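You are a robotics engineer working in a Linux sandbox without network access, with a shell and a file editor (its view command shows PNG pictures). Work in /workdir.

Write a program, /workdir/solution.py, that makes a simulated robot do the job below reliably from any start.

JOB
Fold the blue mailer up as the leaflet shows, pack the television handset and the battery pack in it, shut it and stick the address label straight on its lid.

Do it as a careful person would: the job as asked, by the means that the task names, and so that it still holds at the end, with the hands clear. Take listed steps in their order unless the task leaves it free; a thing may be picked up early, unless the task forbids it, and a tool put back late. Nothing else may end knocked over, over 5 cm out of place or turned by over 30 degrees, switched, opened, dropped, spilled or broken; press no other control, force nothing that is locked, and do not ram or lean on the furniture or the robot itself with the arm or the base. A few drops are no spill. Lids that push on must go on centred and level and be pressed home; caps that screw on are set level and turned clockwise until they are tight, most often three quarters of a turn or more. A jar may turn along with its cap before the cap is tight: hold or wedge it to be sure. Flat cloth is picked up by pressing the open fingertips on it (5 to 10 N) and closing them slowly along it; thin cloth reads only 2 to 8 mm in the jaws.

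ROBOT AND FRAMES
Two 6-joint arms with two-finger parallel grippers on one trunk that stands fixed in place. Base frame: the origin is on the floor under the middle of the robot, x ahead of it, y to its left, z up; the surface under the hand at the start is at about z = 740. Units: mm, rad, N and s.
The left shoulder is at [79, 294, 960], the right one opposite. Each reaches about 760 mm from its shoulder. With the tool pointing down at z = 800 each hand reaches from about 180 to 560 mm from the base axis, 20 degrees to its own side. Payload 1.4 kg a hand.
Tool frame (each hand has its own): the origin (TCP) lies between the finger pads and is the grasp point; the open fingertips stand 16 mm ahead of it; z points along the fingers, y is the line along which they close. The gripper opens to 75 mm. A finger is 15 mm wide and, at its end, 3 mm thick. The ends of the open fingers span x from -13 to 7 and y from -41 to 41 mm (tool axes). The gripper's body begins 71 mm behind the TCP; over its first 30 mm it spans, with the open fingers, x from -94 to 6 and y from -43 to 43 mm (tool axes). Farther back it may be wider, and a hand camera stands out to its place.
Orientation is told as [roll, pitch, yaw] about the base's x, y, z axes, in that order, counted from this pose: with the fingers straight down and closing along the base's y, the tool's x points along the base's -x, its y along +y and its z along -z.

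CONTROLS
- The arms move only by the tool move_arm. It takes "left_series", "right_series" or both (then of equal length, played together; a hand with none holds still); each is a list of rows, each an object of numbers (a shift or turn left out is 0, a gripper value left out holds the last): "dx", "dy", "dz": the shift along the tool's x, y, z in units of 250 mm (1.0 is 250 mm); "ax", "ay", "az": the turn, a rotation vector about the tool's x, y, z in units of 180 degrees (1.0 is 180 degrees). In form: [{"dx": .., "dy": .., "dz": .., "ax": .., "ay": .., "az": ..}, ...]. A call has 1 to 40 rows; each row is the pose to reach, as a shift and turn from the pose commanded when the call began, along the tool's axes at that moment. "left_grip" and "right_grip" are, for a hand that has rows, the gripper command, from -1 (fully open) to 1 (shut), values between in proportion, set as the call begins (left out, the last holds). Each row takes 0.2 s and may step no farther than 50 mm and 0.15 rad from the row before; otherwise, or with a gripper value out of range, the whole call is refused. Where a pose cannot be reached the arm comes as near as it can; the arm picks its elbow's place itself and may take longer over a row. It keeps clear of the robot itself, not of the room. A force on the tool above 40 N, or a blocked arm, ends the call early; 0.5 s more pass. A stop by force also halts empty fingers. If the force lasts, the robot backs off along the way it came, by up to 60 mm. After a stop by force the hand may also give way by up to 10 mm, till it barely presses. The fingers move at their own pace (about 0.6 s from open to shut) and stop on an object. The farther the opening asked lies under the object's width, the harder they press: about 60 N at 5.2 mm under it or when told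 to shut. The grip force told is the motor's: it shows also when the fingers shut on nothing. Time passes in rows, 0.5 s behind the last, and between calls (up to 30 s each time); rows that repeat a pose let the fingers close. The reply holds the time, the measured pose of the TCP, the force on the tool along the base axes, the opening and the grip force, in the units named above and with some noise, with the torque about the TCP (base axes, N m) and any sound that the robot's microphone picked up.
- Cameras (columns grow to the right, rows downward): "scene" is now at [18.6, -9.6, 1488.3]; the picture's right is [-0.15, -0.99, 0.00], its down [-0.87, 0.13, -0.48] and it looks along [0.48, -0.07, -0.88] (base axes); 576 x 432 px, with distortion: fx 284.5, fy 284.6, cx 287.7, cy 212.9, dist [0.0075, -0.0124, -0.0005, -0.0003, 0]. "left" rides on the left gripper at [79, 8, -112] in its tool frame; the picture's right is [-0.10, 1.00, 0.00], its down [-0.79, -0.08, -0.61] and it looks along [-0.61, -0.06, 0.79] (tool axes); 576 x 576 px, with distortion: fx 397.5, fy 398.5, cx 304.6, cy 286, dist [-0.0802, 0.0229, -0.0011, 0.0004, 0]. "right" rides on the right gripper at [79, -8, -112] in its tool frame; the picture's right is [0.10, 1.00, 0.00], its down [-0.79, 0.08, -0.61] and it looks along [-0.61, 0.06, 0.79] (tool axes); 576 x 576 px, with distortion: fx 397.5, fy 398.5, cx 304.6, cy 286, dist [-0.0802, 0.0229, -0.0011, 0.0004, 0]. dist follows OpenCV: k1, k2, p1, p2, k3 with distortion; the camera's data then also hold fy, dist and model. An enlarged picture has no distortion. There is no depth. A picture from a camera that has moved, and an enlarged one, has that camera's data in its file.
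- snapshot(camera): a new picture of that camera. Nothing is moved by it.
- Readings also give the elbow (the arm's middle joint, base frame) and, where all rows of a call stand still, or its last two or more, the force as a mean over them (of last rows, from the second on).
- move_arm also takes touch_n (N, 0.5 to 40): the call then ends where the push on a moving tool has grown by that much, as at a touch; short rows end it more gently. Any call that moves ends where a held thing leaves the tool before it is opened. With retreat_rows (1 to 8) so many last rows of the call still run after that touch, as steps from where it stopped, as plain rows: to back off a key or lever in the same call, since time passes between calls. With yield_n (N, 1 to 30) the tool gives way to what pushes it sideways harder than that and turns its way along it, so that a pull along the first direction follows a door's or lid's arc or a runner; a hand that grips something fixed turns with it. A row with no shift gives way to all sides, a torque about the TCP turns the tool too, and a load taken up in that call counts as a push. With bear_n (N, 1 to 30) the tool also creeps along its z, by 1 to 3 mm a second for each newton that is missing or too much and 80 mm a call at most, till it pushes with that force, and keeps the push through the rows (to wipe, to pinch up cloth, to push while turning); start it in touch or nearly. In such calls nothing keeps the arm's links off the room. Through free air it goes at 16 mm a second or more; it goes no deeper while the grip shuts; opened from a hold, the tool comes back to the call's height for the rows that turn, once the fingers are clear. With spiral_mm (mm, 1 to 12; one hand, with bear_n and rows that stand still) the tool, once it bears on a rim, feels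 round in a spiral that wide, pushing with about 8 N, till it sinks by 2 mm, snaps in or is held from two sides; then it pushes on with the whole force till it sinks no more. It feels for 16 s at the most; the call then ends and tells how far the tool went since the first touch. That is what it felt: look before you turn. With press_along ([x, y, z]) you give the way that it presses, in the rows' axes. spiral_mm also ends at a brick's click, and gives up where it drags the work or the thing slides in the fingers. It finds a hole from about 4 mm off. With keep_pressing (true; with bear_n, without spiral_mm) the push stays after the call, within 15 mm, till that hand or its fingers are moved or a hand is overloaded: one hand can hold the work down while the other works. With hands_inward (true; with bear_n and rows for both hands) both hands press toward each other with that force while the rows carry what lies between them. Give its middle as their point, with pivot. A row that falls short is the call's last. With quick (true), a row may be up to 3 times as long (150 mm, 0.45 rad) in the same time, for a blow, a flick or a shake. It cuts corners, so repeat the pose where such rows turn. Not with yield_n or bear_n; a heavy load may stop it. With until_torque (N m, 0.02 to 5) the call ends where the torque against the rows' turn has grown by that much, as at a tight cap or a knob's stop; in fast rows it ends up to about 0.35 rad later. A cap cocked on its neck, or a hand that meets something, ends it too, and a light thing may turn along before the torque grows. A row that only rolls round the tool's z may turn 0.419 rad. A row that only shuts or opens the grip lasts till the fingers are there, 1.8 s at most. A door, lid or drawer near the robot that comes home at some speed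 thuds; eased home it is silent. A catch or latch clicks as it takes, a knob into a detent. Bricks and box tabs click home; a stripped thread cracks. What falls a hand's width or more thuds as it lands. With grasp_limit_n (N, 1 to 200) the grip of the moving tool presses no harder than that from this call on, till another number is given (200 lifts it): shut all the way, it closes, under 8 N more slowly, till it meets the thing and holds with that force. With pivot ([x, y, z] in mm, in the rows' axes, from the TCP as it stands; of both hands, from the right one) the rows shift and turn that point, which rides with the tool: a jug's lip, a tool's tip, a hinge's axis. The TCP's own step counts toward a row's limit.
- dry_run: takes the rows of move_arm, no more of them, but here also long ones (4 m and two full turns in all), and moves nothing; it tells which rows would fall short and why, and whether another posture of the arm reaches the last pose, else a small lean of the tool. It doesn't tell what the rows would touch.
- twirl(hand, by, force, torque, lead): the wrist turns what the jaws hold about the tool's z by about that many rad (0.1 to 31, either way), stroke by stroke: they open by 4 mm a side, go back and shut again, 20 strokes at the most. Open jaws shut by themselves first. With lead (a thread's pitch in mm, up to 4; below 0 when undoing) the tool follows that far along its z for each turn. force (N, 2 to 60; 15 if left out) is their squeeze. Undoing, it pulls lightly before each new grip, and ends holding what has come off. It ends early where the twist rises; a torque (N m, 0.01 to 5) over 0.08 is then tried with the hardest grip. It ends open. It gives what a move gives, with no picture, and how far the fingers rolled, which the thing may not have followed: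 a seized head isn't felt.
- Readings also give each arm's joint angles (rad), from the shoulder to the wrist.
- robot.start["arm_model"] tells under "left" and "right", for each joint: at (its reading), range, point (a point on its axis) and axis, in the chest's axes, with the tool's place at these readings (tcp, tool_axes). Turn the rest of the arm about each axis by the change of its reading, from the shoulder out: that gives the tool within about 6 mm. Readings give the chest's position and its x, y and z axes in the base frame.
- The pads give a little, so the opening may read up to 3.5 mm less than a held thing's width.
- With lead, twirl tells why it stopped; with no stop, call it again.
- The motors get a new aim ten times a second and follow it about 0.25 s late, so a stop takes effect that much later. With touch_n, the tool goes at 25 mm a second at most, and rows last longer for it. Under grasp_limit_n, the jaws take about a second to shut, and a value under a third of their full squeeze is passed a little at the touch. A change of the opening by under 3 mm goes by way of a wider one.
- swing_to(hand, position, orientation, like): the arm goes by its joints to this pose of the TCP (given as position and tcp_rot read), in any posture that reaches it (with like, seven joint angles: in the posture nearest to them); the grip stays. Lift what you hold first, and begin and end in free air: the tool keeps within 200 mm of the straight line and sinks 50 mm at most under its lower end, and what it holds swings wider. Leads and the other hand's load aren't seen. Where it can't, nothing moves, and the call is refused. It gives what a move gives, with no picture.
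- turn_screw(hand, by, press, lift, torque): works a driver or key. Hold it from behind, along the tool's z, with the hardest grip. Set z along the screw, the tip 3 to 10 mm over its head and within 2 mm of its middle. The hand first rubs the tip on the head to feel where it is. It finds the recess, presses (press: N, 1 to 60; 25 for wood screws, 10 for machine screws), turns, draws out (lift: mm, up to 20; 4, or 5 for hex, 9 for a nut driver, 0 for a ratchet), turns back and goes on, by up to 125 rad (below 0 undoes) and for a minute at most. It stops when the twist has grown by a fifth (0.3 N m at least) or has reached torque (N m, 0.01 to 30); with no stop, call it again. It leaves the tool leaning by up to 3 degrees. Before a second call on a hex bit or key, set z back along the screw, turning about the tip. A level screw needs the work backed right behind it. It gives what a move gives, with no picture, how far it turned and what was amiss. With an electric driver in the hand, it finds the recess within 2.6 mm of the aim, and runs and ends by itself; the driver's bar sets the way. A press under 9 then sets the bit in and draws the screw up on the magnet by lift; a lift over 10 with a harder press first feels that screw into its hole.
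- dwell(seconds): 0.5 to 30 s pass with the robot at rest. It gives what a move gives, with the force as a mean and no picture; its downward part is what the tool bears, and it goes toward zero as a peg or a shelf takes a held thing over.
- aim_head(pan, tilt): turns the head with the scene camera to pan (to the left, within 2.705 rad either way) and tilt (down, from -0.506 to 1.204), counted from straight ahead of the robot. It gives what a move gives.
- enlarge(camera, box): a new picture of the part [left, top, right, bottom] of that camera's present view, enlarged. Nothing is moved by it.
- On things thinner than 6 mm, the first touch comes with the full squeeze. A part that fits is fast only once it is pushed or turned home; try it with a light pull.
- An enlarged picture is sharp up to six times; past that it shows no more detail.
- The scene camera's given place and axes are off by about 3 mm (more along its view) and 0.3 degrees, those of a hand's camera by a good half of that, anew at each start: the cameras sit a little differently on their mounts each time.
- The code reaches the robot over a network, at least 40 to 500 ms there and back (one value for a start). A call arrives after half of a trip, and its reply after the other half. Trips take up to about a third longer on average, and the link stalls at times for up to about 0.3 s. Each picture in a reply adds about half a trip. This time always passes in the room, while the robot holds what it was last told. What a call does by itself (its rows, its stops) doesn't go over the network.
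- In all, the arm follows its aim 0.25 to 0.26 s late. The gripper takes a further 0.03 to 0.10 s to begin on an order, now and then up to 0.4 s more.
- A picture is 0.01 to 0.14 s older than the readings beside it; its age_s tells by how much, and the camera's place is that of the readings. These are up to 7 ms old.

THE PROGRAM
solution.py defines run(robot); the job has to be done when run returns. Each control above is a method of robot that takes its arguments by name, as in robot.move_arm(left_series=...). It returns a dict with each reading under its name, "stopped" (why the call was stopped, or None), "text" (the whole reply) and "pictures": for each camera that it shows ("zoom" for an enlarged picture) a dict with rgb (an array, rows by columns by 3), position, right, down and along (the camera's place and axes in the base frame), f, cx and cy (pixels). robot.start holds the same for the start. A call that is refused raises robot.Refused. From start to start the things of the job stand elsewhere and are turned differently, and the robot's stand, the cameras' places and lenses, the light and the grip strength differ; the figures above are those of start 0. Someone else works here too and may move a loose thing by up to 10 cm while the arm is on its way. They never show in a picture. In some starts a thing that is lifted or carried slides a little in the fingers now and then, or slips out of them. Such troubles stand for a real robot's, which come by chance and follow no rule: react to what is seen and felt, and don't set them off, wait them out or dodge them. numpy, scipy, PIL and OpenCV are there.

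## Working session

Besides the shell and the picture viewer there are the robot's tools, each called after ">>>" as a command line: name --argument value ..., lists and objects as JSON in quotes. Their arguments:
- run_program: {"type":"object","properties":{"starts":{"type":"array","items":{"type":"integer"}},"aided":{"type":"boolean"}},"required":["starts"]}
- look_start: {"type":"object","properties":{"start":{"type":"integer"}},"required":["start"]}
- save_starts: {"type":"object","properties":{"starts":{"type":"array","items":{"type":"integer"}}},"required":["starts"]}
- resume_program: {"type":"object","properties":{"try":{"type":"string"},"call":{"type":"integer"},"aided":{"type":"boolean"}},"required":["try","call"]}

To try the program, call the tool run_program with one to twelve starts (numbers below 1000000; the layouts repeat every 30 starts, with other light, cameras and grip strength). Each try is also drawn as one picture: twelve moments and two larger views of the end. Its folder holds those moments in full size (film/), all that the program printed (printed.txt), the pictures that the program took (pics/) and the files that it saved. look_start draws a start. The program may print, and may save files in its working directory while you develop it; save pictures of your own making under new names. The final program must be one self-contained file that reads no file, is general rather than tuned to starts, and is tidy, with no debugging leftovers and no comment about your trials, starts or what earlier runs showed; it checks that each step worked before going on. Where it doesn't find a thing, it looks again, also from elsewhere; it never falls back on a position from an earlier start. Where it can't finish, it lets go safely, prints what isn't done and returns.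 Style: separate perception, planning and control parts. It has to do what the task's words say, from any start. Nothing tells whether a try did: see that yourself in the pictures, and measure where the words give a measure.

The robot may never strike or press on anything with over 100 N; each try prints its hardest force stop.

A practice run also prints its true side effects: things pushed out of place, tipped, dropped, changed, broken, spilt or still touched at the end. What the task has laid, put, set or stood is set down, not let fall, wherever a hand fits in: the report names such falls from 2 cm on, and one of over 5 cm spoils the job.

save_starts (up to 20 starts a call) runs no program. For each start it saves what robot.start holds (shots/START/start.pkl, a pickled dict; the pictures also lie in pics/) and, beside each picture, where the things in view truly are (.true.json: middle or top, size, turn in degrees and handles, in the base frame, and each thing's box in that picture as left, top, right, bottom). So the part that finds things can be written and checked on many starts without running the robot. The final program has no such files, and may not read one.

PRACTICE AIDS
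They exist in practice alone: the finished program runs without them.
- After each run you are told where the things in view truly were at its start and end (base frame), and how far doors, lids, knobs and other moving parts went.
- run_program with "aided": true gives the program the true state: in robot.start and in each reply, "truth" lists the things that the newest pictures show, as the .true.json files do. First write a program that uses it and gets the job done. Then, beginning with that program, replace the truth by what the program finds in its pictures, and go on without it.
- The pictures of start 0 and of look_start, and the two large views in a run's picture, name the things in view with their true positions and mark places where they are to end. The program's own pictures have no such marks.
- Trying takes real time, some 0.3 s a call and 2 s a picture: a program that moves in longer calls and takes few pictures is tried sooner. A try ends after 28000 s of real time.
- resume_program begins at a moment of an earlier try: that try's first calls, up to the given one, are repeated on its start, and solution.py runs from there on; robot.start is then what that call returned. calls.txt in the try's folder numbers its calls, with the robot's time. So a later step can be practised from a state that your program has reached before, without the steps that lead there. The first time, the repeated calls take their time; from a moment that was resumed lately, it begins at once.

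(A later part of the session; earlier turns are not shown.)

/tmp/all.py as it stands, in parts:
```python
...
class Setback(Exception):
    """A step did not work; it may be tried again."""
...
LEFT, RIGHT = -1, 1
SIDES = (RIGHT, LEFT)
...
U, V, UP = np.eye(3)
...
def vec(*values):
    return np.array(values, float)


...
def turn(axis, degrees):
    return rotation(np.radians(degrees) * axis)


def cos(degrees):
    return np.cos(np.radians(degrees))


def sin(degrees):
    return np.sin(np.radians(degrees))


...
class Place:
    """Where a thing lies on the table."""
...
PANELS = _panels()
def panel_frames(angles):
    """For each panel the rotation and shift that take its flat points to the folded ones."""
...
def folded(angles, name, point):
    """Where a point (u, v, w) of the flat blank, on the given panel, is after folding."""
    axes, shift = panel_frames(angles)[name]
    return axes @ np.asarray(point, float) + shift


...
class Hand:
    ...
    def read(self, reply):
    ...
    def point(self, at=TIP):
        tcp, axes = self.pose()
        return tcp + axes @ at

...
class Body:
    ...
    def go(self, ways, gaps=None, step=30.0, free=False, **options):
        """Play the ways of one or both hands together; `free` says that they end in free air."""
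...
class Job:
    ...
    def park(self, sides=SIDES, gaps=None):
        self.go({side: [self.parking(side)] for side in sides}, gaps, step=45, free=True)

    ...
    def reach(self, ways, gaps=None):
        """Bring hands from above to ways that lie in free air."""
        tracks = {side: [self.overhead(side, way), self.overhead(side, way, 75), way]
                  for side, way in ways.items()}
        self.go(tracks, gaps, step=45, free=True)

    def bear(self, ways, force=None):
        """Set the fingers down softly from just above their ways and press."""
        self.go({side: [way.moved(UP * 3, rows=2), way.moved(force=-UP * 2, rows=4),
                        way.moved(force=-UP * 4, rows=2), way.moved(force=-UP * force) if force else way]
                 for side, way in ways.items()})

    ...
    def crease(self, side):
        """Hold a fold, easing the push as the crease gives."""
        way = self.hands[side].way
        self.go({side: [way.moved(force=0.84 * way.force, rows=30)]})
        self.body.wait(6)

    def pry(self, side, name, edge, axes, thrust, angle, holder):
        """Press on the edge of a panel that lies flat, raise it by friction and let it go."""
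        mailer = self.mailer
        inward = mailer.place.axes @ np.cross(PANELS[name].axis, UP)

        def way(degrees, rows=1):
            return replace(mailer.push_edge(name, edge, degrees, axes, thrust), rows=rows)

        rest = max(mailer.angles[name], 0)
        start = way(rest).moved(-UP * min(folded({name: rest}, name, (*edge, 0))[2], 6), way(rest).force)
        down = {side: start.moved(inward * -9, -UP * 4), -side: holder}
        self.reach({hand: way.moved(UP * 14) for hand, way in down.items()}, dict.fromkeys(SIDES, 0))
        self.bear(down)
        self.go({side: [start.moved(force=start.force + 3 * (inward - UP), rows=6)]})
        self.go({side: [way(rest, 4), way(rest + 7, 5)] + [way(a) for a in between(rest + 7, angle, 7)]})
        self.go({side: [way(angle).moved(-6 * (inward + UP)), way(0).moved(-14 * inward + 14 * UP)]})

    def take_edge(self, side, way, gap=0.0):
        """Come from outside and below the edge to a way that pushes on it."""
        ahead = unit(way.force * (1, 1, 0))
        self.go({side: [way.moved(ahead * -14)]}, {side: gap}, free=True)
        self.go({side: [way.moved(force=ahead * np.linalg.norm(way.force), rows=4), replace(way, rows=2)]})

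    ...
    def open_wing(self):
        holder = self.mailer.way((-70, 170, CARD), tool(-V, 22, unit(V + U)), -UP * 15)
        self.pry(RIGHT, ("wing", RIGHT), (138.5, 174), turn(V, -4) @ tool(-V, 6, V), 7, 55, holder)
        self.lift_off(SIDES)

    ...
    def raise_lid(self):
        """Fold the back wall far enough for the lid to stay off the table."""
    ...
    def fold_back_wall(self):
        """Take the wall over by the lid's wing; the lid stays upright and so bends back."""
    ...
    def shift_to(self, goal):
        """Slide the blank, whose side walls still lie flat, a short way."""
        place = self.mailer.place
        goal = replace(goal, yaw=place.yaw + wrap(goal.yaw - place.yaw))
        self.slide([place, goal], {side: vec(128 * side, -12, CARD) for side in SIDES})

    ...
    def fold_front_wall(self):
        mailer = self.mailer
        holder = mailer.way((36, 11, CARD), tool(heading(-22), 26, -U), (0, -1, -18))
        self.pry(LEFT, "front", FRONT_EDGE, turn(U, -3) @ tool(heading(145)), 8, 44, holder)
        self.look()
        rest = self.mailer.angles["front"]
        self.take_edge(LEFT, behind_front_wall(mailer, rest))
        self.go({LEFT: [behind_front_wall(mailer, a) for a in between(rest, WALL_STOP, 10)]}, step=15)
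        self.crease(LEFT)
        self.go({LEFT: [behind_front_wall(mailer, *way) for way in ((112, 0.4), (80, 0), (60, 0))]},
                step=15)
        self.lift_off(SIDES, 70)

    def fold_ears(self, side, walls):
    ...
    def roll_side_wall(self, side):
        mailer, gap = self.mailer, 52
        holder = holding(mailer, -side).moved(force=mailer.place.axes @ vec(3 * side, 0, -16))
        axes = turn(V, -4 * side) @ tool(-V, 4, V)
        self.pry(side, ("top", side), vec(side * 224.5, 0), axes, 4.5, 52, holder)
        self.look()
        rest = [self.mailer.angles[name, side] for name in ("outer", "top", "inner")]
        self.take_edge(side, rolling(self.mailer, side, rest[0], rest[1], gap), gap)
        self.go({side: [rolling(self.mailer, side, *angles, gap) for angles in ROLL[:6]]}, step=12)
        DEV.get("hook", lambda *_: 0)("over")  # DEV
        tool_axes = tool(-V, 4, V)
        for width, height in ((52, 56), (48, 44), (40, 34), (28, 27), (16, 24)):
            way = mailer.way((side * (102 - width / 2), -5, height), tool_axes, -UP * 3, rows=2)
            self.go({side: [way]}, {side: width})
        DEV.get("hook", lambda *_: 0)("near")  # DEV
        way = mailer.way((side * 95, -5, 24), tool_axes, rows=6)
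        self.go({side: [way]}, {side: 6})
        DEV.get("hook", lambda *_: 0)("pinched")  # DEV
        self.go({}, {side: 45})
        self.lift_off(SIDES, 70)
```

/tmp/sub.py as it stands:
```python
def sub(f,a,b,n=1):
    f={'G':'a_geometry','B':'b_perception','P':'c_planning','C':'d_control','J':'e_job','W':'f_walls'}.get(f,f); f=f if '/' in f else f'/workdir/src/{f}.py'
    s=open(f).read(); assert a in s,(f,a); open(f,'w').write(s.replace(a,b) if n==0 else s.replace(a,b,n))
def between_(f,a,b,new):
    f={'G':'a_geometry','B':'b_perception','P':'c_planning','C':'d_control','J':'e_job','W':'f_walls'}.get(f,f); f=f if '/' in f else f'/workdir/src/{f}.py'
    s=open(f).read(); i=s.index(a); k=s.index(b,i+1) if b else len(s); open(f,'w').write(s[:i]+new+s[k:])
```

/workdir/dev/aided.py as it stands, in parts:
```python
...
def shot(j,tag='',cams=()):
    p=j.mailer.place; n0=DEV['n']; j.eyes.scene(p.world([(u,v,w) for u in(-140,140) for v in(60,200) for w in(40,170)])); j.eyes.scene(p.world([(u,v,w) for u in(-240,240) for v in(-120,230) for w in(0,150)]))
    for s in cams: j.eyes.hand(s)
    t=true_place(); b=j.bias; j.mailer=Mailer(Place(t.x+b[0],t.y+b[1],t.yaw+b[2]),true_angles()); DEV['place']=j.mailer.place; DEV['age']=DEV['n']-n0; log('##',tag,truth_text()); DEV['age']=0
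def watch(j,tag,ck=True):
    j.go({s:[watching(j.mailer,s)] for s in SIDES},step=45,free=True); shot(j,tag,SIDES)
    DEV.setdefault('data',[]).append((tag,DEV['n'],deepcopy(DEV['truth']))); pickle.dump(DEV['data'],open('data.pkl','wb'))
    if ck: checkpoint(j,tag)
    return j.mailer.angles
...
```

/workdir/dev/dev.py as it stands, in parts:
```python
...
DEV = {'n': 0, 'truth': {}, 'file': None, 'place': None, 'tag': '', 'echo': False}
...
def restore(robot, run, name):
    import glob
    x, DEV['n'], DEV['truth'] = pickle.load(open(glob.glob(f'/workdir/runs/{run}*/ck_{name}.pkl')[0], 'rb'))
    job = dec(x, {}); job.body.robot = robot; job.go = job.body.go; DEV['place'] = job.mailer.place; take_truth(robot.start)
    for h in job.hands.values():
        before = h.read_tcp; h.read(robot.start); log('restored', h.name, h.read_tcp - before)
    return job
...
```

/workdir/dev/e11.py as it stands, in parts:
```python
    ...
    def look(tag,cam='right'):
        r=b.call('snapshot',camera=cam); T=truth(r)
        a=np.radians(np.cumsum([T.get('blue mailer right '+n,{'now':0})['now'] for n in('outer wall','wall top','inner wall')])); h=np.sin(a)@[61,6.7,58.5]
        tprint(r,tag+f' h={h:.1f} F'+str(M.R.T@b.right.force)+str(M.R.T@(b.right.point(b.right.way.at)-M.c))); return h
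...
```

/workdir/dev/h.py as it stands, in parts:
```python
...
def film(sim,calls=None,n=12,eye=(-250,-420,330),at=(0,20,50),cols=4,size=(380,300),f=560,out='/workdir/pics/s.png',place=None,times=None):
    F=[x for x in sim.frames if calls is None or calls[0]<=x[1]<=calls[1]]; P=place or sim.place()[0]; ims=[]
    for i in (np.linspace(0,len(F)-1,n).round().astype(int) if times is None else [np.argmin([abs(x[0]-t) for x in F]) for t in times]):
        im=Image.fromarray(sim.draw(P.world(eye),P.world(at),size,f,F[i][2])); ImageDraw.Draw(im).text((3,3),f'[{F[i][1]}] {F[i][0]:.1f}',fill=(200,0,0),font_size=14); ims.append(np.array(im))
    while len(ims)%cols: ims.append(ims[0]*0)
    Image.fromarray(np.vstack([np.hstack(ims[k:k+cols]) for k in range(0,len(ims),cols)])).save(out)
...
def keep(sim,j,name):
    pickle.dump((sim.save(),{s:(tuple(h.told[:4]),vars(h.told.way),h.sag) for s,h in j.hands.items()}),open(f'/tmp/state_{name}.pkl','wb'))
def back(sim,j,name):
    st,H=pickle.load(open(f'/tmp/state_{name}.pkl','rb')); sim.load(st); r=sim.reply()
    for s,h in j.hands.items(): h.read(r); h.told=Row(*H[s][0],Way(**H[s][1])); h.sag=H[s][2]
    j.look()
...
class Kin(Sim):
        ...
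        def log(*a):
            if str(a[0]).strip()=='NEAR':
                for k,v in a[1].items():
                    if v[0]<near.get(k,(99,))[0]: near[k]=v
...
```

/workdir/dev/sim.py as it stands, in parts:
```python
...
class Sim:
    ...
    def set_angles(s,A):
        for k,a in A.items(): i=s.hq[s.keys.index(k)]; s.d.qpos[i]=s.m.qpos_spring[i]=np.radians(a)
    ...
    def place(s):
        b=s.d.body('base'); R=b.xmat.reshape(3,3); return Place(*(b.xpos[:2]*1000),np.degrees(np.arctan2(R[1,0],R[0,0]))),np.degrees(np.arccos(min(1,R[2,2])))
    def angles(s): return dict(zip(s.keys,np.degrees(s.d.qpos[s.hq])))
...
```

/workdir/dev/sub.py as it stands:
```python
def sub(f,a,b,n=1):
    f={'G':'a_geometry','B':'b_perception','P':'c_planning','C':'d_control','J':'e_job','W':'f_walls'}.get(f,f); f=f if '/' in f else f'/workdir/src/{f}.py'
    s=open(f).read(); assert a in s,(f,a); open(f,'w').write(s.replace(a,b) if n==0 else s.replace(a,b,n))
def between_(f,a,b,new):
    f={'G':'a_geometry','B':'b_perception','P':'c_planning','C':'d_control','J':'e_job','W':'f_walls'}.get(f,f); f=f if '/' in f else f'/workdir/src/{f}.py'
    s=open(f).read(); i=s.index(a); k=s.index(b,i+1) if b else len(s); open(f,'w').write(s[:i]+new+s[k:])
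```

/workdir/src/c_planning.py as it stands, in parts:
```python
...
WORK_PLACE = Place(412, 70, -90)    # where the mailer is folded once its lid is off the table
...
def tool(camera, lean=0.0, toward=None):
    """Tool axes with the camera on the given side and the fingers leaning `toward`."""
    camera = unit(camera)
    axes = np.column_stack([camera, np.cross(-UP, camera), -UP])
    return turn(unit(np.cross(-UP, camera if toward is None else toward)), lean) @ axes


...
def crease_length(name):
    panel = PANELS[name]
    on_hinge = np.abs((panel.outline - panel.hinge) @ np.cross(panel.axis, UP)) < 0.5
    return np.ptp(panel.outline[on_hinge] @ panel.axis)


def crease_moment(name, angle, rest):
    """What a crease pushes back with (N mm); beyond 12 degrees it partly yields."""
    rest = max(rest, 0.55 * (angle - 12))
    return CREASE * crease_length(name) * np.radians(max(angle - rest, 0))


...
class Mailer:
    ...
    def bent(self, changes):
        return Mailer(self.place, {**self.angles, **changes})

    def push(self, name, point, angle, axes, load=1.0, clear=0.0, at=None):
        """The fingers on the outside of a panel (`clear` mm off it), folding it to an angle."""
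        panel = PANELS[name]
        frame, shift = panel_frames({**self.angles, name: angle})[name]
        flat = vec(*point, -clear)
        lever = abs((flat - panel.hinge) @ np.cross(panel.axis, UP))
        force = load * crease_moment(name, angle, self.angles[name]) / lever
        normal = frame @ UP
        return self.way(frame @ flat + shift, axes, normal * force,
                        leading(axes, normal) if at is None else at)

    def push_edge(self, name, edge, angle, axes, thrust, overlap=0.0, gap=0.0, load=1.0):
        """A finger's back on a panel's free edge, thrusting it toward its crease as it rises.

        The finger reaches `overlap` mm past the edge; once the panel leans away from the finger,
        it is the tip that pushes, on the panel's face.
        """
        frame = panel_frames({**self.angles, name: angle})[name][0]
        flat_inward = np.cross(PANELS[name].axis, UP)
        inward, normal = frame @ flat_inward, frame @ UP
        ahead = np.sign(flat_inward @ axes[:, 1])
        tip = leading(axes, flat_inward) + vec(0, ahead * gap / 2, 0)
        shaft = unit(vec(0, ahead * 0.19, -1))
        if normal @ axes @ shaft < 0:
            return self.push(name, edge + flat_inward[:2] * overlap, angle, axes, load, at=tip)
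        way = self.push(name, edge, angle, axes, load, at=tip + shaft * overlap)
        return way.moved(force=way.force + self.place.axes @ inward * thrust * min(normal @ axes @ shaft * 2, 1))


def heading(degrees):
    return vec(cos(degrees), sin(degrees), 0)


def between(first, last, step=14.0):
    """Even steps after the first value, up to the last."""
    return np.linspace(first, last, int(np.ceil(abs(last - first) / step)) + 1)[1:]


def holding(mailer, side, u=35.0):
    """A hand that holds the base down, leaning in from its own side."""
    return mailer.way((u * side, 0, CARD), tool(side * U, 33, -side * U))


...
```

View /workdir/pics/s.png

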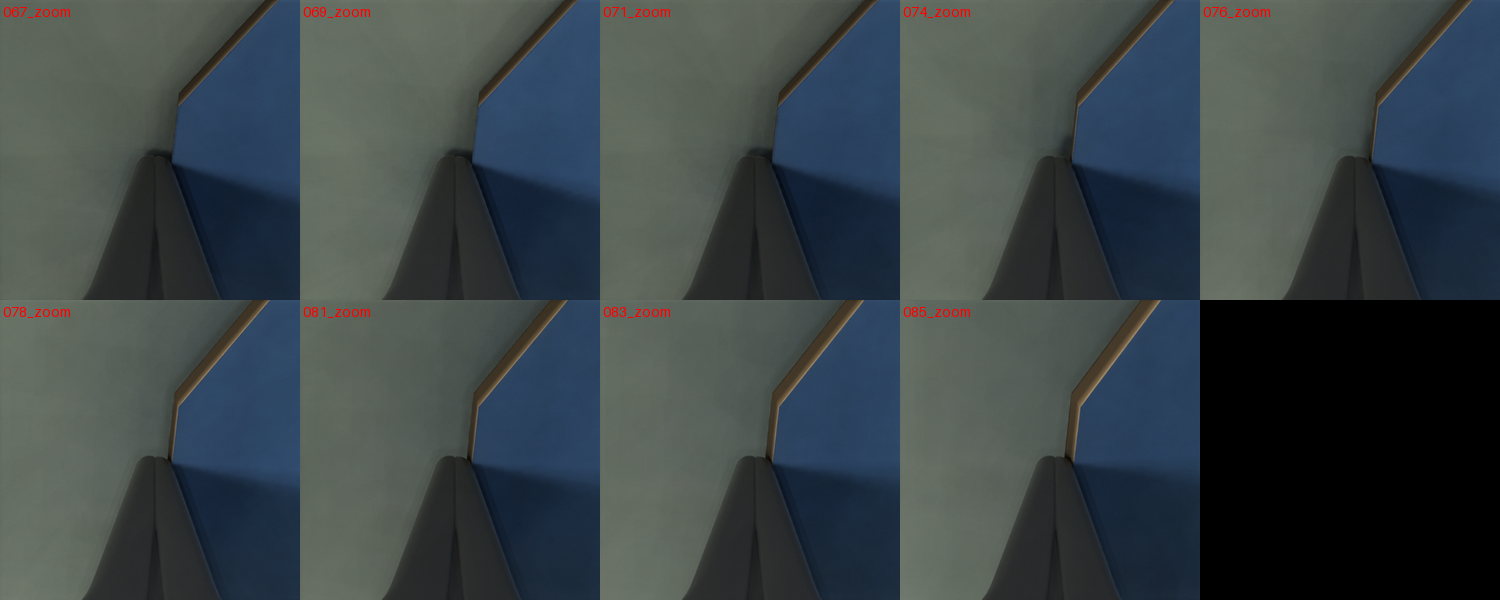

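```bash
cd /workdir && python3 - <<'E'
exec(open('/workdir/dev/sub.py').read())
between_('J','    def pry(','    def take_edge','''    def pry(self, side, name, edge, axes, holder, wanted):
        """Raise a panel that lies flat, stroke by stroke, until it rests at the wanted angle."""
        inward = self.mailer.place.axes @ np.cross(PANELS[name].axis, UP)
        outside = self.mailer.push_edge(name, edge, 0, axes, 0).moved(-12 * inward - UP)
        self.reach({side: outside.moved(UP * 14), -side: holder.moved(UP * 14)}, dict.fromkeys(SIDES, 0))
        self.bear({-side: holder})
        for _ in range(6):
            self.bear({side: outside}, 4)
            self.stroke(side, name, edge, axes, inward)
            self.go({side: [outside.moved(UP * 8)]})
            if self.mailer.angles[name] >= wanted:
                return
        raise Setback("an edge of the card keeps slipping off the finger")

    def stroke(self, side, name, edge, axes, inward):
        """Press a finger on a panel's edge, raise that by friction, and feel how far it came."""
        mailer, hand = self.mailer, self.hands[side]
        rest, length = max(mailer.angles[name], 0), lever_of(name, edge)
        top = rest + (40 if rest < 6 else 52)

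        def way(angle, rows=2):
            return replace(mailer.push_edge(name, edge, angle, axes, 9, length * sin(rest)), rows=rows)

        self.go({side: [way(rest).moved(force=way(rest).force + 2 * inward - 3 * UP, rows=6)]})
        touch = hand.point()
        self.go({side: [way(rest, 4)] + [way(angle) for angle in between(rest, top, 6)]})
        moved = hand.point() - touch
        angle = np.degrees(np.arcsin(np.clip(sin(rest) + moved[2] / length, 0, 1)))
        log("    felt", round(angle), "slip", round(moved @ inward - length * (cos(rest) - cos(angle))))  # DEV
        if moved @ inward < length * (cos(rest) - cos(angle)) + 10:
            mailer.angles[name] = max(rest, rest_after(angle))
        self.go({side: [way(angle).moved(-4 * inward), way(rest).moved(-14 * inward + 12 * UP)]})

''')
sub('P','''def crease_moment(''','''def lever_of(name, point):
    """How far a point (u, v) of a panel is from the panel's crease."""
    panel = PANELS[name]
    return abs((vec(*point, 0) - panel.hinge) @ np.cross(panel.axis, UP))


def rest_after(angle):
    """The angle to which a crease springs back after a brief fold."""
    return 0.55 * (angle - 12)


def crease_moment(''')
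sub('P','rest = max(rest, 0.55 * (angle - 12))','rest = max(rest, rest_after(angle))')
sub('P','''        panel = PANELS[name]
        frame, shift = panel_frames({**self.angles, name: angle})[name]
        flat = vec(*point, -clear)
        lever = abs((flat - panel.hinge) @ np.cross(panel.axis, UP))
        force = load * crease_moment(name, angle, self.angles[name]) / lever
''','''        frame, shift = panel_frames({**self.angles, name: angle})[name]
        flat = vec(*point, -clear)
        force = load * crease_moment(name, angle, self.angles[name]) / lever_of(name, point)
''')
sub('P','''        return way.moved(force=way.force + self.place.axes @ inward * thrust * min(normal @ axes @ shaft * 2, 1))''',
'''        thrust *= min(normal @ axes @ shaft * 2, 1)
        return way.moved(force=way.force + self.place.axes @ (inward + normal * sin(angle) / 4) * thrust)''')
sub('W','turn(V, -4) @ tool(-V, 6, V), 7, 55, holder)','turn(V, -4) @ tool(-V, 6, V), holder, 9)')
sub('W','(138.5, 174)','(138.5, 177)')
sub('W','tool(heading(145)), 8, 44, holder)','tool(heading(145)), holder, 19)')
sub('W','axes, 4.5, 52, holder)','axes, holder, 19)')
E
cat > dev/r2.py <<'E'
@guarded
def run(robot):
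    DEV['quiet']=('scene','hand','park','checkpoint','lift_off','bear','watch','calibrate','reach')
    j=restore(robot,'040','flat')
    j.open_wing(); shot(j,'wing')
    j.raise_lid()
    if watch(j,'lid0',False)['back']<35: return
    j.shift_to(WORK_PLACE)
    watch(j,'lid')
    j.fold_back_wall()
    if watch(j,'back')['back']<70: return
    j.fold_front_wall()
    if watch(j,'front')['front']<70: return
    for s in (LEFT,RIGHT): j.fold_ears(s,('front','back'))
    A=watch(j,'ears')
    if min(A[w+' ear',s] for w in('front','back') for s in SIDES)<70: return
    DEV['hook']=lambda tag: shot(j,tag,(RIGHT,LEFT))
    j.roll_side_wall(LEFT); watch(j,'sideL')
E
cat > /tmp/t4.py <<'E'
exec(open('/workdir/dev/h.py').read())
DEV['quiet']+=('lift_off',)
sim=Sim(Place(412,70,-90),[]); j=Job(sim); j.park(gaps={1:0,-1:0}); sim.rec=True
sim.set_angles({'back':84,'lid':-35,('wing',RIGHT):22}); sim.run(.5,None); j.look()
j.fold_front_wall(); j.look(); keep(sim,j,'front')
for s in SIDES: j.fold_ears(s,('front','back')); j.look()
keep(sim,j,'ears')
for s in SIDES: j.roll_side_wall(s); j.look()
E
python3 /tmp/t4.py 2>&1 | cut -c1-230 | grep -v 'fold_ears\|crease<'
```

```text
[1] park<<module> t=2 |r[ 250 -331  245] F[ 1  1 -4] g-0 |l[250 330 245] F[7 0 4] g-0 box(412,70,-90,t0)
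[2] aided_look<<module> B=83 L=-36 Rw=22
[6] stroke<pry t=16 |l[  36 -121    0] F[ -6 -17   4] g-0    L.f+0>table:7,front:11 R.f-0>base0:21
[7] stroke<pry t=20 |l[ 50 -46  58] F[-1 -1 -2] g-0 box(413,70,-90,t0) F=19   L.f+0>front:11 R.f-0>base0:22
    felt 73 slip 32
[8] stroke<pry t=22 |l[  34 -136   13] F[1 1 3] g-0    R.f-0>base0:22
[9] pry<fold_front_wall t=24 |l[  33 -134    8] F[-2 -2  3] g-0    R.f-0>base0:22
[11] stroke<pry t=28 |l[  36 -118    4] F[ -5 -17   5] g-0 F=24   L.f+0>table:20 L.f+1>front:14 R.f-0>base0:23
[12] stroke<pry t=33 |l[ 38 -77  40] F[-2 -7 -6] g-0 box(414,70,-90,t0) F=74   L.f+1>front:13 R.f-0>base0:23
    felt 36 slip 29
[13] stroke<pry t=35 |l[  34 -135   13] F[1 2 3] g-0 F=36   L.f+0>front:3 L.f+1>front:5 R.f-0>base0:22
[14] pry<fold_front_wall t=36 |l[  33 -134    8] F[-1 -2  3] g-0    R.f-0>base0:22
[16] stroke<pry t=41 |l[ 37 -99  12] F[ -1 -12   7] g-0 F=53   L.f+0>table:9 L.f+2>front:16 R.f-0>base0:23
[17] stroke<pry t=45 |l[ 41 -76  40] F[-1 -6 -6] g-0 box(415,70,-90,t0) F=75   L.f+1>front:5 L.f+2>front:16 R.f-0>base0:22
    felt 27 slip 17
[18] stroke<pry t=47 |l[  34 -136   13] F[1 1 3] g-0 F=38   L.f+0>front:4 L.f+1>front:5 R.f-0>base0:22
[19] pry<fold_front_wall t=48 |l[  33 -134    8] F[-2 -2  3] g-0    R.f-0>base0:18
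[21] stroke<pry t=53 |l[ 38 -87  16] F[ -2 -10   7] g-0 F=65   L.f+0>table:9 L.f+2>front:15 R.f-0>base0:23
[22] stroke<pry t=57 |l[ 42 -75  41] F[-1 -6 -6] g-0 F=76   L.f+1>front:6 L.f+2>front:14 R.f-0>base0:22
    felt 24 slip 7
[23] stroke<pry t=59 |l[  34 -136   13] F[1 1 3] g-0 F=40   L.f+0>front:8 L.f+1>front:6 R.f-0>base0:22
[24] pry<fold_front_wall t=60 |l[  33 -134    8] F[-2 -2  3] g-0    R.f-0>base0:22
[26] stroke<pry t=65 |l[ 38 -92  12] F[ -1 -10   6] g-0 F=60   L.f+0>table:8 L.f+2>front:15 R.f-0>base0:23
[27] stroke<pry t=70 |l[ 41 -68  43] F[ -5 -10  -2] g-0 box(416,70,-90,t0) F=82   L.f+1>front:13 L.f+2>front:29 R.f-0>base0:22
    felt 39 slip 11
[28] stroke<pry t=72 |l[  34 -136   15] F[1 2 3] g-0 F=42   L.f+0>front:27 L.f+1>front:30 R.f-0>base0:22
[29] pry<fold_front_wall t=73 |l[  35 -132    9] F[-5 -5  2] g-0    R.f-0>base0:22
[31] stroke<pry t=78 |l[ 38 -85  13] F[-2 -9  6] g-0 box(416,70,-89,t0) F=66   L.f+0>table:7 L.f+2>front:15 R.f-0>base0:22
[32] stroke<pry t=83 |l[ 42 -67  44] F[ -4 -10  -2] g-0 F=82   L.f+1>front:6 L.f+2>front:18 R.f-0>base0:22
    felt 39 slip 5
[33] stroke<pry t=85 |r[33  8  5] F[-1  2 21] g-0 |l[  34 -137   14] F[1 1 2] g-0 F=44   L.f+0>front:2 L.f+1>front:6 R.f-0>base0:23
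[34] pry<fold_front_wall t=86 |l[  35 -132    9] F[-6 -5  2] g-0    R.f-0>base0:23
Traceback (most recent call last):
  File "/tmp/t4.py", line 5, in <module>
    j.fold_front_wall(); j.look(); keep(sim,j,'front')
    ~~~~~~~~~~~~~~~~~^^
  File "/tmp/all.py", line 1294, in fold_front_wall
    self.pry(LEFT, "front", FRONT_EDGE, turn(U, -3) @ tool(heading(145)), holder, 19)
    ~~~~~~~~^^^^^^^^^^^^^^^^^^^^^^^^^^^^^^^^^^^^^^^^^^^^^^^^^^^^^^^^^^^^^^^^^^^^^^^^^
  File "/tmp/all.py", line 1136, in pry
    raise Setback("an edge of the card keeps slipping off the finger")
Setback: an edge of the card keeps slipping off the finger
```

```bash
cd /workdir && python3 - <<'E'
exec(open('/workdir/dev/sub.py').read())
between_('J','    def pry(','    def take_edge','''    def pry(self, side, name, edge, axes, holder, wanted):
        """Raise a panel that lies flat, stroke by stroke, until it rests at the wanted angle."""
        inward = self.mailer.place.axes @ np.cross(PANELS[name].axis, UP)

        def outside():
            return self.mailer.push_edge(name, edge, 0, axes, 0).moved(-11 * inward - UP)

        self.reach({side: outside().moved(UP * 14), -side: holder.moved(UP * 14)},
                   dict.fromkeys(SIDES, 0))
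        self.bear({-side: holder})
        for _ in range(6):
            self.bear({side: outside()}, 4)
            self.stroke(side, name, edge, axes, inward)
            self.look()
            if self.mailer.angles[name] >= wanted:
                return
        raise Setback("an edge of the card keeps slipping off the finger")

    def stroke(self, side, name, edge, axes, inward):
        """Press a finger on a panel's edge, raise that by friction, and let it sink back."""
        mailer = self.mailer
        rest = max(mailer.angles[name], 0)
        thrust, top = (7.5, 36) if rest < 4 else (5.5, 64)

        def way(angle, rows=2):
            overlap = lever_of(name, edge) * sin(rest)
            return replace(mailer.push_edge(name, edge, angle, axes, thrust, overlap), rows=rows)

        self.go({side: [way(rest).moved(force=way(rest).force + 2 * inward - 3 * UP, rows=6)]})
        self.go({side: [way(rest, 4)] + [way(angle) for angle in between(rest, top, 6)]})
        self.go({side: [way(top * 0.7).moved(-4 * inward), way(rest).moved(-14 * inward + 12 * UP)]})

''')
sub('P','''(inward + normal * sin(angle) / 4) * thrust)''','inward * thrust)')
sub('W','''holder, 19)
        self.look()
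''','''holder, 17)
''',0)
sub('W','holder, 9)','holder, 12)')
E
python3 /tmp/t4.py 2>&1 | cut -c1-230 | grep -v 'fold_ears\|crease<'
```

```text
[1] park<<module> t=2 |r[ 250 -331  245] F[ 1  1 -4] g-0 |l[250 330 245] F[7 0 4] g-0 box(412,70,-90,t0)
[2] aided_look<<module> B=83 L=-36 Rw=22
[6] stroke<pry t=16 |l[  36 -121    0] F[ -6 -15   4] g-0    L.f+0>table:7,front:10 R.f-0>base0:21
[7] stroke<pry t=20 |l[ 40 -88  42] F[-1 -6 -2] g-0 box(413,70,-90,t0) F=16   L.f+0>front:10 R.f-0>base0:22
[8] stroke<pry t=22 |l[  33 -136   12] F[1 1 2] g-0 F=14   R.f-0>base0:22
[11] stroke<pry t=26 |l[  33 -122    0] F[ -6 -13   5] g-0    L.f+0>table:10,front:9 L.f+1>front:6 R.f-0>base0:23
[12] stroke<pry t=32 |l[ 34 -87  42] F[ -6 -12   2] g-0 F=68   L.f+0>table:1,front:7 L.f+1>front:2 R.f-0>base0:22
[13] stroke<pry t=33 |l[  34 -138   15] F[ 5  3 -1] g-0 F=32   L.f+0>front:7 R.f-0>base0:22
[15] take_edge<fold_front_wall t=34 |l[  35 -127   19] F[ 6  5 -2] g-0    R.f-0>base0:22
[16] take_edge<fold_front_wall t=36 |l[  37 -110   24] F[ -5 -12   6] g-0 box(414,70,-90,t0) F=35   L.f+0>front:10 R.f-0>base0:23
[17] fold_front_wall<<module> t=40 |l[ 39 -22  31] F[ -4 -10  13] g-0 F=139   L.f+0>front:12 L.f-0>front:5 R.f-0>base0:23
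[20] fold_front_wall<<module> t=55 |l[ 35 -90  38] F[-7 -3  1] g-0 F=85   L.f+0>front:8 L.f-0>front:4 R.f-0>base0:23
[22] aided_look<<module>
   NEAR {'arms': (3, 3, '5[-114,85,-103]>5[-32,5,-176]')}
   NEAR {'arms': (6, 5, '2[-173,-79,-72]>4[-118,0,-165]')}
[38] aided_look<<module> box(427,79,-85,t0) B=83 Rbe=56
   NEAR {'arms': (-4, 3, '5[-54,-4,-30]>5[-54,-4,-30]')}
[54] aided_look<<module> box(434,80,-89,t0)
[58] stroke<pry t=174 |r[231 -17   0] F[ 14 -11   7] g-0    L.f+0>base0:10 L.f-0>base0:9 R.f+0>table:19,innerRtab-1:6
[59] stroke<pry t=179 |r[222 -14  32] F[ 9 -3  0] g-0 |l[-32  -2   6] F[-3  0 21] g-0 Rt=12 Ri=16   L.f+0>base0:10 L.f-0>base0:9 R.f+0>table:6,innerRtab-1:8
[60] stroke<pry t=180 |r[247  -2   5] F[-1  3  2] g-0 Ri=2   L.f+0>base0:12 L.f-0>base0:11 R.f+0>innerRtab-1:8
[63] stroke<pry t=185 |r[228  -2   1] F[14 -9  7] g-0    L.f+0>base0:10 L.f-0>base0:9 R.f+0>table:25,innerR:6
[64] stroke<pry t=189 |r[218  -2  33] F[ 9 -2  0] g-0 |l[-31  -1   6] F[-3 -1 20] g-0 box(435,81,-89,t0) Rt=14 Ri=18   L.f+0>base0:10 L.f-0>base0:9 R.f+0>table:7,innerR:8
[65] stroke<pry t=190 |r[247  -3   5] F[-1  3  2] g-0 Ri=3   L.f+0>base0:10 L.f-0>base0:9 R.f+0>innerR:7
[68] stroke<pry t=195 |r[229  -2   1] F[14 -9  7] g-0    L.f+0>base0:9 L.f-0>base0:9 R.f+0>table:25,innerR:9
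[69] stroke<pry t=199 |r[218  -2  33] F[ 9 -2  0] g-0 Rt=15 Ri=20   L.f+0>base0:9 L.f-0>base0:9 R.f+0>table:7,innerR:8
[70] stroke<pry t=201 |r[247  -2   5] F[-1  3  2] g-0 Rt=2 Ri=4   L.f+0>base0:8 L.f-0>base0:8 R.f+0>innerR:7
[73] stroke<pry t=206 |r[229  -2   1] F[14 -9  7] g-0 Ri=5   L.f+0>base0:5 L.f-0>base0:5 R.f+0>table:19,innerR:8
[74] stroke<pry t=210 |r[217  -2  33] F[ 8 -2  0] g-0 Rt=16 Ri=21   L.f+0>base0:5 L.f-0>base0:5 R.f+0>table:6,innerR:8
[75] stroke<pry t=211 |r[247  -2   5] F[-1  3  2] g-0 Rt=2 Ri=5   L.f+0>base0:6 L.f-0>base0:6 R.f+0>innerR:7
[78] stroke<pry t=216 |r[229  -2   1] F[14 -9  7] g-0    L.f+0>base0:5 L.f-0>base0:5 R.f+0>table:22,innerR:8
[79] stroke<pry t=220 |r[216  -2  32] F[ 8 -2  0] g-0 Rt=17 Ri=22   L.f+0>base0:5 L.f-0>base0:5 R.f+0>table:7,innerR:7
[80] stroke<pry t=222 |r[247  -2   5] F[-1  3  2] g-0 Rt=3 Ri=5   L.f+0>base0:6 L.f-0>base0:6 R.f+0>innerR:7
[83] stroke<pry t=226 |r[229  -2   1] F[14 -9  7] g-0 Rt=2 Ri=6   L.f+0>base0:5 L.f-0>base0:5 R.f+0>table:23,innerR:8
[84] stroke<pry t=231 |r[216  -2  32] F[ 8 -2  0] g-0 box(435,82,-89,t0) Rt=17 Ri=22   L.f+0>base0:5 L.f-0>base0:5 R.f+0>table:6,innerR:7
[85] stroke<pry t=232 |r[247  -2   5] F[-1  3  2] g-0 Rt=3 Ri=6   L.f+0>base0:5 L.f-0>base0:6 R.f+0>innerR:7
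Traceback (most recent call last):
  File "/tmp/t4.py", line 8, in <module>
    for s in SIDES: j.roll_side_wall(s); j.look()
                    ~~~~~~~~~~~~~~~~^^^
  File "/tmp/all.py", line 1322, in roll_side_wall
    self.pry(side, ("top", side), vec(side * 224.5, 0), axes, holder, 17)
    ~~~~~~~~^^^^^^^^^^^^^^^^^^^^^^^^^^^^^^^^^^^^^^^^^^^^^^^^^^^^^^^^^^^^^
  File "/tmp/all.py", line 1140, in pry
    raise Setback("an edge of the card keeps slipping off the finger")
Setback: an edge of the card keeps slipping off the finger
```

```bash
cd /workdir && python3 - <<'E'
exec(open('/workdir/dev/sub.py').read())
between_('J','    def pry(','    def take_edge','''    def pry(self, side, name, edge, axes, holder, wanted):
        """Raise a panel that lies flat, stroke by stroke, until it rests at the wanted slope."""
        inward = self.mailer.place.axes @ np.cross(PANELS[name].axis, UP)

        def outside():
            return prying(self.mailer, name, edge, 0, axes, 0, 0).moved(-11 * inward - UP)

        self.reach({side: outside().moved(UP * 14), -side: holder.moved(UP * 14)},
                   dict.fromkeys(SIDES, 0))
        self.bear({-side: holder})
        for _ in range(6):
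            self.bear({side: outside()}, 4)
            self.stroke(side, name, edge, axes, inward)
            self.look()
            if self.mailer.slope(name, edge) >= wanted:
                return
        raise Setback("an edge of the card keeps slipping off the finger")

    def stroke(self, side, name, edge, axes, inward):
        """Press a finger on a panel's edge, raise that by friction, and let it sink back."""
        rest = self.mailer.slope(name, edge)
        thrust, top = (7.5, 36) if rest < 4 else (5.5, 64)
        top += 12 * (name[0] == "inner")

        def way(angle, rows=2):
            overlap = lever_of(name, edge) * sin(rest)
            return replace(prying(self.mailer, name, edge, angle, axes, thrust, overlap), rows=rows)

        self.go({side: [way(rest).moved(force=way(rest).force + 2 * inward - 3 * UP, rows=6)]})
        self.go({side: [way(rest, 4)] + [way(angle) for angle in between(rest, top, 6)]})
        self.go({side: [way(top * 0.7).moved(-4 * inward), way(rest).moved(-14 * inward + 12 * UP)]})

''')
sub('P','''    def push(self, name''','''    def slope(self, name, edge):
        """How far a panel's free edge has risen from the table, as an angle."""
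        rise = folded(self.angles, name, (*edge, 0))[2] / lever_of(name, edge)
        return np.degrees(np.arcsin(np.clip(rise, 0, 1)))

    def push(self, name''')
sub('P','''def holding(''','''def prying(mailer, name, edge, slope, axes, thrust, overlap):
    """A finger that raises a panel by its edge; an inner wall bends at two creases alike."""
    if name[0] == "inner":
        slope /= 2
        mailer = mailer.bent({("top", name[1]): slope})
    return mailer.push_edge(name, edge, slope, axes, thrust, overlap)


def holding(''')
sub('W','self.pry(side, ("top", side), vec','self.pry(side, ("inner", side), vec')
E
cat > /tmp/t5.py <<'E'
exec(open('/workdir/dev/h.py').read())
DEV['quiet']=('aided','park')
sim=Sim(Place(412,70,-90),[]); j=Job(sim); back(sim,j,'front'); sim.rec=True
for s in SIDES: j.fold_ears(s,('front','back')); j.look()
film(sim,n=16,eye=(-100,-420,380))
E
python3 /tmp/t5.py 2>&1 | cut -c1-250
```

```text
   NEAR {'arms': (3, 3, '5[-114,85,-103]>5[-32,5,-176]')}
[2] reach<fold_ears t=3 |r[75 40 41] F[ -1  15 -14] g-0 |l[ 8 -6 57] F[ -1 -11  18] g-0 box(415,70,-90,t0) F=85 B=83 L=-36 Rw=22   R.body>left_body:20
   NEAR {'arms': (6, 5, '2[-173,-79,-72]>4[-118,0,-165]')}
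[3] bear<fold_ears t=6 |r[27 12 93] F[ 1 -3  1] g-0 |l[-15  -9   7] F[ 2 -8 24] g-0 box(416,71,-90,t0)   L.f+0>base0:35 L.f-0>base0:39 R.body>left_body:43
[4] reach<fold_ears t=9 |r[117 -84  39] F[0 2 1] g-0    L.f+0>base0:19 L.f-0>base0:7
[5] fold_ears<<module> t=12 |r[ 64 -67  27] F[ 0  5 -1] g-0 |l[-17  -7   6] F[ 2 -6 24] g-0 F=97 Rfe=11   L.f+0>base0:19 L.f-0>base0:7 R.f-0>front_earR:11 R.f-1>front_earR:5 R.f-2>front_earR:9
[6] crease<fold_ears t=19 |r[ 61 -66  29] F[-1  3 -1] g-0 |l[-18  -6   6] F[ 2 -6 24] g-0 box(416,72,-90,t0) F=98 Rfe=8   L.f+0>base0:19 L.f-0>base0:8 R.f-2>front_earR:3
[7] crease<fold_ears t=25 |r[ 59 -65  30] F[-1  3 -2] g-0 box(417,72,-90,t0) F=97 Rfe=6   L.f+0>base0:19 L.f-0>base0:8 R.f-2>front_earR:2,front:4
[8] fold_ears<<module> t=27 |r[ 90 -40  46] F[-5  4 -1] g-0 |l[-18  -1   6] F[ 2 -5 23] g-0 box(421,71,-87,t0) F=101 Rfe=8   L.f+0>base0:20 L.f-0>base0:11 R.f-0>front:5,front_earR:4 R.f-1>front:18,front_earR:22 R.f-2>front:20,front_earR:22
[9] lift_off<fold_ears t=29 |r[ 81 -42 105] F[ 1 -1 -2] g-0 F=85 Rfe=6   L.f+0>base0:16 L.f-0>base0:10 R.f-0>front_earR:4,front:2 R.f-1>front_earR:2
[10] reach<fold_ears t=31 |r[125  84  49] F[0 2 6] g-0 B=77 Rbe=-13   L.f+0>base0:17 L.f-0>base0:11 R.f+0>back_earR:4
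[11] fold_ears<<module> t=34 |r[85 19 49] F[ 17 -16  19] g-0 |l[-20   1   6] F[ 2 -4 24] g-0 box(422,72,-87,t0) B=94 Rbe=96   L.f+0>base0:17 L.f-0>base0:11 R.f+0>back_earR:8 R.f-0>back_earR:24
[12] crease<fold_ears t=41 |r[84 18 47] F[ 15 -14  18] g-0 |l[-22   2   6] F[ 1 -3 24] g-0 box(423,73,-86,t0)   L.f+0>base0:16 L.f-0>base0:11 R.f-0>back_earR:23
[13] crease<fold_ears t=47 |r[80 22 45] F[ 13 -12  15] g-0 |l[-27   6   6] F[ 1 -4 24] g-0 box(427,78,-85,t0)   L.f+0>base0:16 L.f-0>base0:14 R.f-0>back_earR:21
[14] fold_ears<<module> t=49 |r[102  28  44] F[-3  5  3] g-0 B=92 Rbe=69   L.f+0>base0:15 L.f-0>base0:14 R.f-0>back_earR:18
[15] lift_off<fold_ears t=51 |r[100  23  92] F[ 1 -1 -2] g-0 B=83 Rbe=56   L.f+0>base0:7 L.f-0>base0:6 R.f-0>back_earR:5
[16] lift_off<fold_ears t=53 |l[-38  10  65] F[ 0 -2 -2] g-0 box(427,79,-85,t0)   L.f+0>base0:10 L.f-0>base0:9
[17] aided_look<<module>
   NEAR {'arms': (-4, 3, '5[-54,-4,-30]>5[-54,-4,-30]')}
[18] reach<fold_ears t=56 |r[17  4 49] F[ 2  2 11] g-0 |l[-60  -3  46] F[-3  2 -7] g-0    R.body>left_body:3 R.f+3>left_body:19 R.f-3>left_body:20
[19] bear<fold_ears t=59 |r[32  1  6] F[ 1  2 25] g-0 |l[-33   0  65] F[-1 -1 -2] g-0    R.body>left_body:31 R.f+0>base0:15 R.f+3>left_body:10 R.f-0>base0:13
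[20] reach<fold_ears t=61 |l[-123  -69   34] F[-1  1  2] g-0    R.f+0>base0:15 R.f-0>base0:13
[21] fold_ears<<module> t=64 |l[-71 -63  25] F[-4  4  1] g-0 box(428,79,-85,t0) F=96 Lfe=19   L.f+0>front_earL:16 L.f+1>front_earL:12 L.f+2>front_earL:10,front:1 L.f+3>front_earL:12 R.f+0>base0:16 R.f-0>base0:13
[22] crease<fold_ears t=71 |r[32  3  6] F[ 0  1 25] g-0 |l[-66 -64  27] F[-2  2  0] g-0 F=97 Lfe=18   L.f+2>front_earL:4 R.f+0>base0:15 R.f-0>base0:11
[23] crease<fold_ears t=77 |l[-64 -63  28] F[-2  1  0] g-0 box(429,79,-85,t0) Lfe=17   L.f+2>front_earL:4 R.f+0>base0:15 R.f-0>base0:10
[24] fold_ears<<module> t=79 |r[30  7  6] F[ 0  1 24] g-0 |l[-102  -42   33] F[ 2  4 -2] g-0 box(434,81,-88,t0) F=96 Lfe=13   L.f+0>front:2,front_earL:5 L.f+1>front:7,front_earL:4 L.f+2>front_earL:7 R.f+0>base0:18 R.f-0>base0:12
[25] lift_off<fold_ears t=81 |l[-100  -34   86] F[-1 -1 -3] g-0 F=85 Lfe=8   L.f+0>front_earL:2 L.f+1>front_earL:1 L.f+2>front_earL:0 R.f+0>base0:18 R.f-0>base0:9
[26] reach<fold_ears t=83 |l[-131   91   45] F[-1  2  6] g-0 B=75 Lbe=-16   L.f-0>back_earL:4 R.f+0>base0:18 R.f-0>base0:9
[27] fold_ears<<module> t=86 |l[-55  40  31] F[-1 -6  0] g-0 B=83 Lbe=5   L.f+0>back_earL:23 L.f-0>back_earL:14 R.f+0>base0:18 R.f-0>base0:9
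[28] crease<fold_ears t=93    R.f+0>base0:14 R.f-0>base0:5
[29] crease<fold_ears t=99 |r[28  8  6] F[ 0  1 24] g-0    R.f+0>base0:14 R.f-0>base0:5
[30] fold_ears<<module> t=101 |l[-112   23   29] F[ 2  7 -2] g-0    R.f+0>base0:14 R.f-0>base0:4
[31] lift_off<fold_ears t=103 |l[-113   20   74] F[ 1 -1 -3] g-0    R.f+0>base0:18 R.f-0>base0:8
[32] lift_off<fold_ears t=105 |r[35  1 62] F[ 2 -3 -2] g-0 box(434,80,-88,t0)   R.f+0>base0:18 R.f-0>base0:8
[33] aided_look<<module>
```

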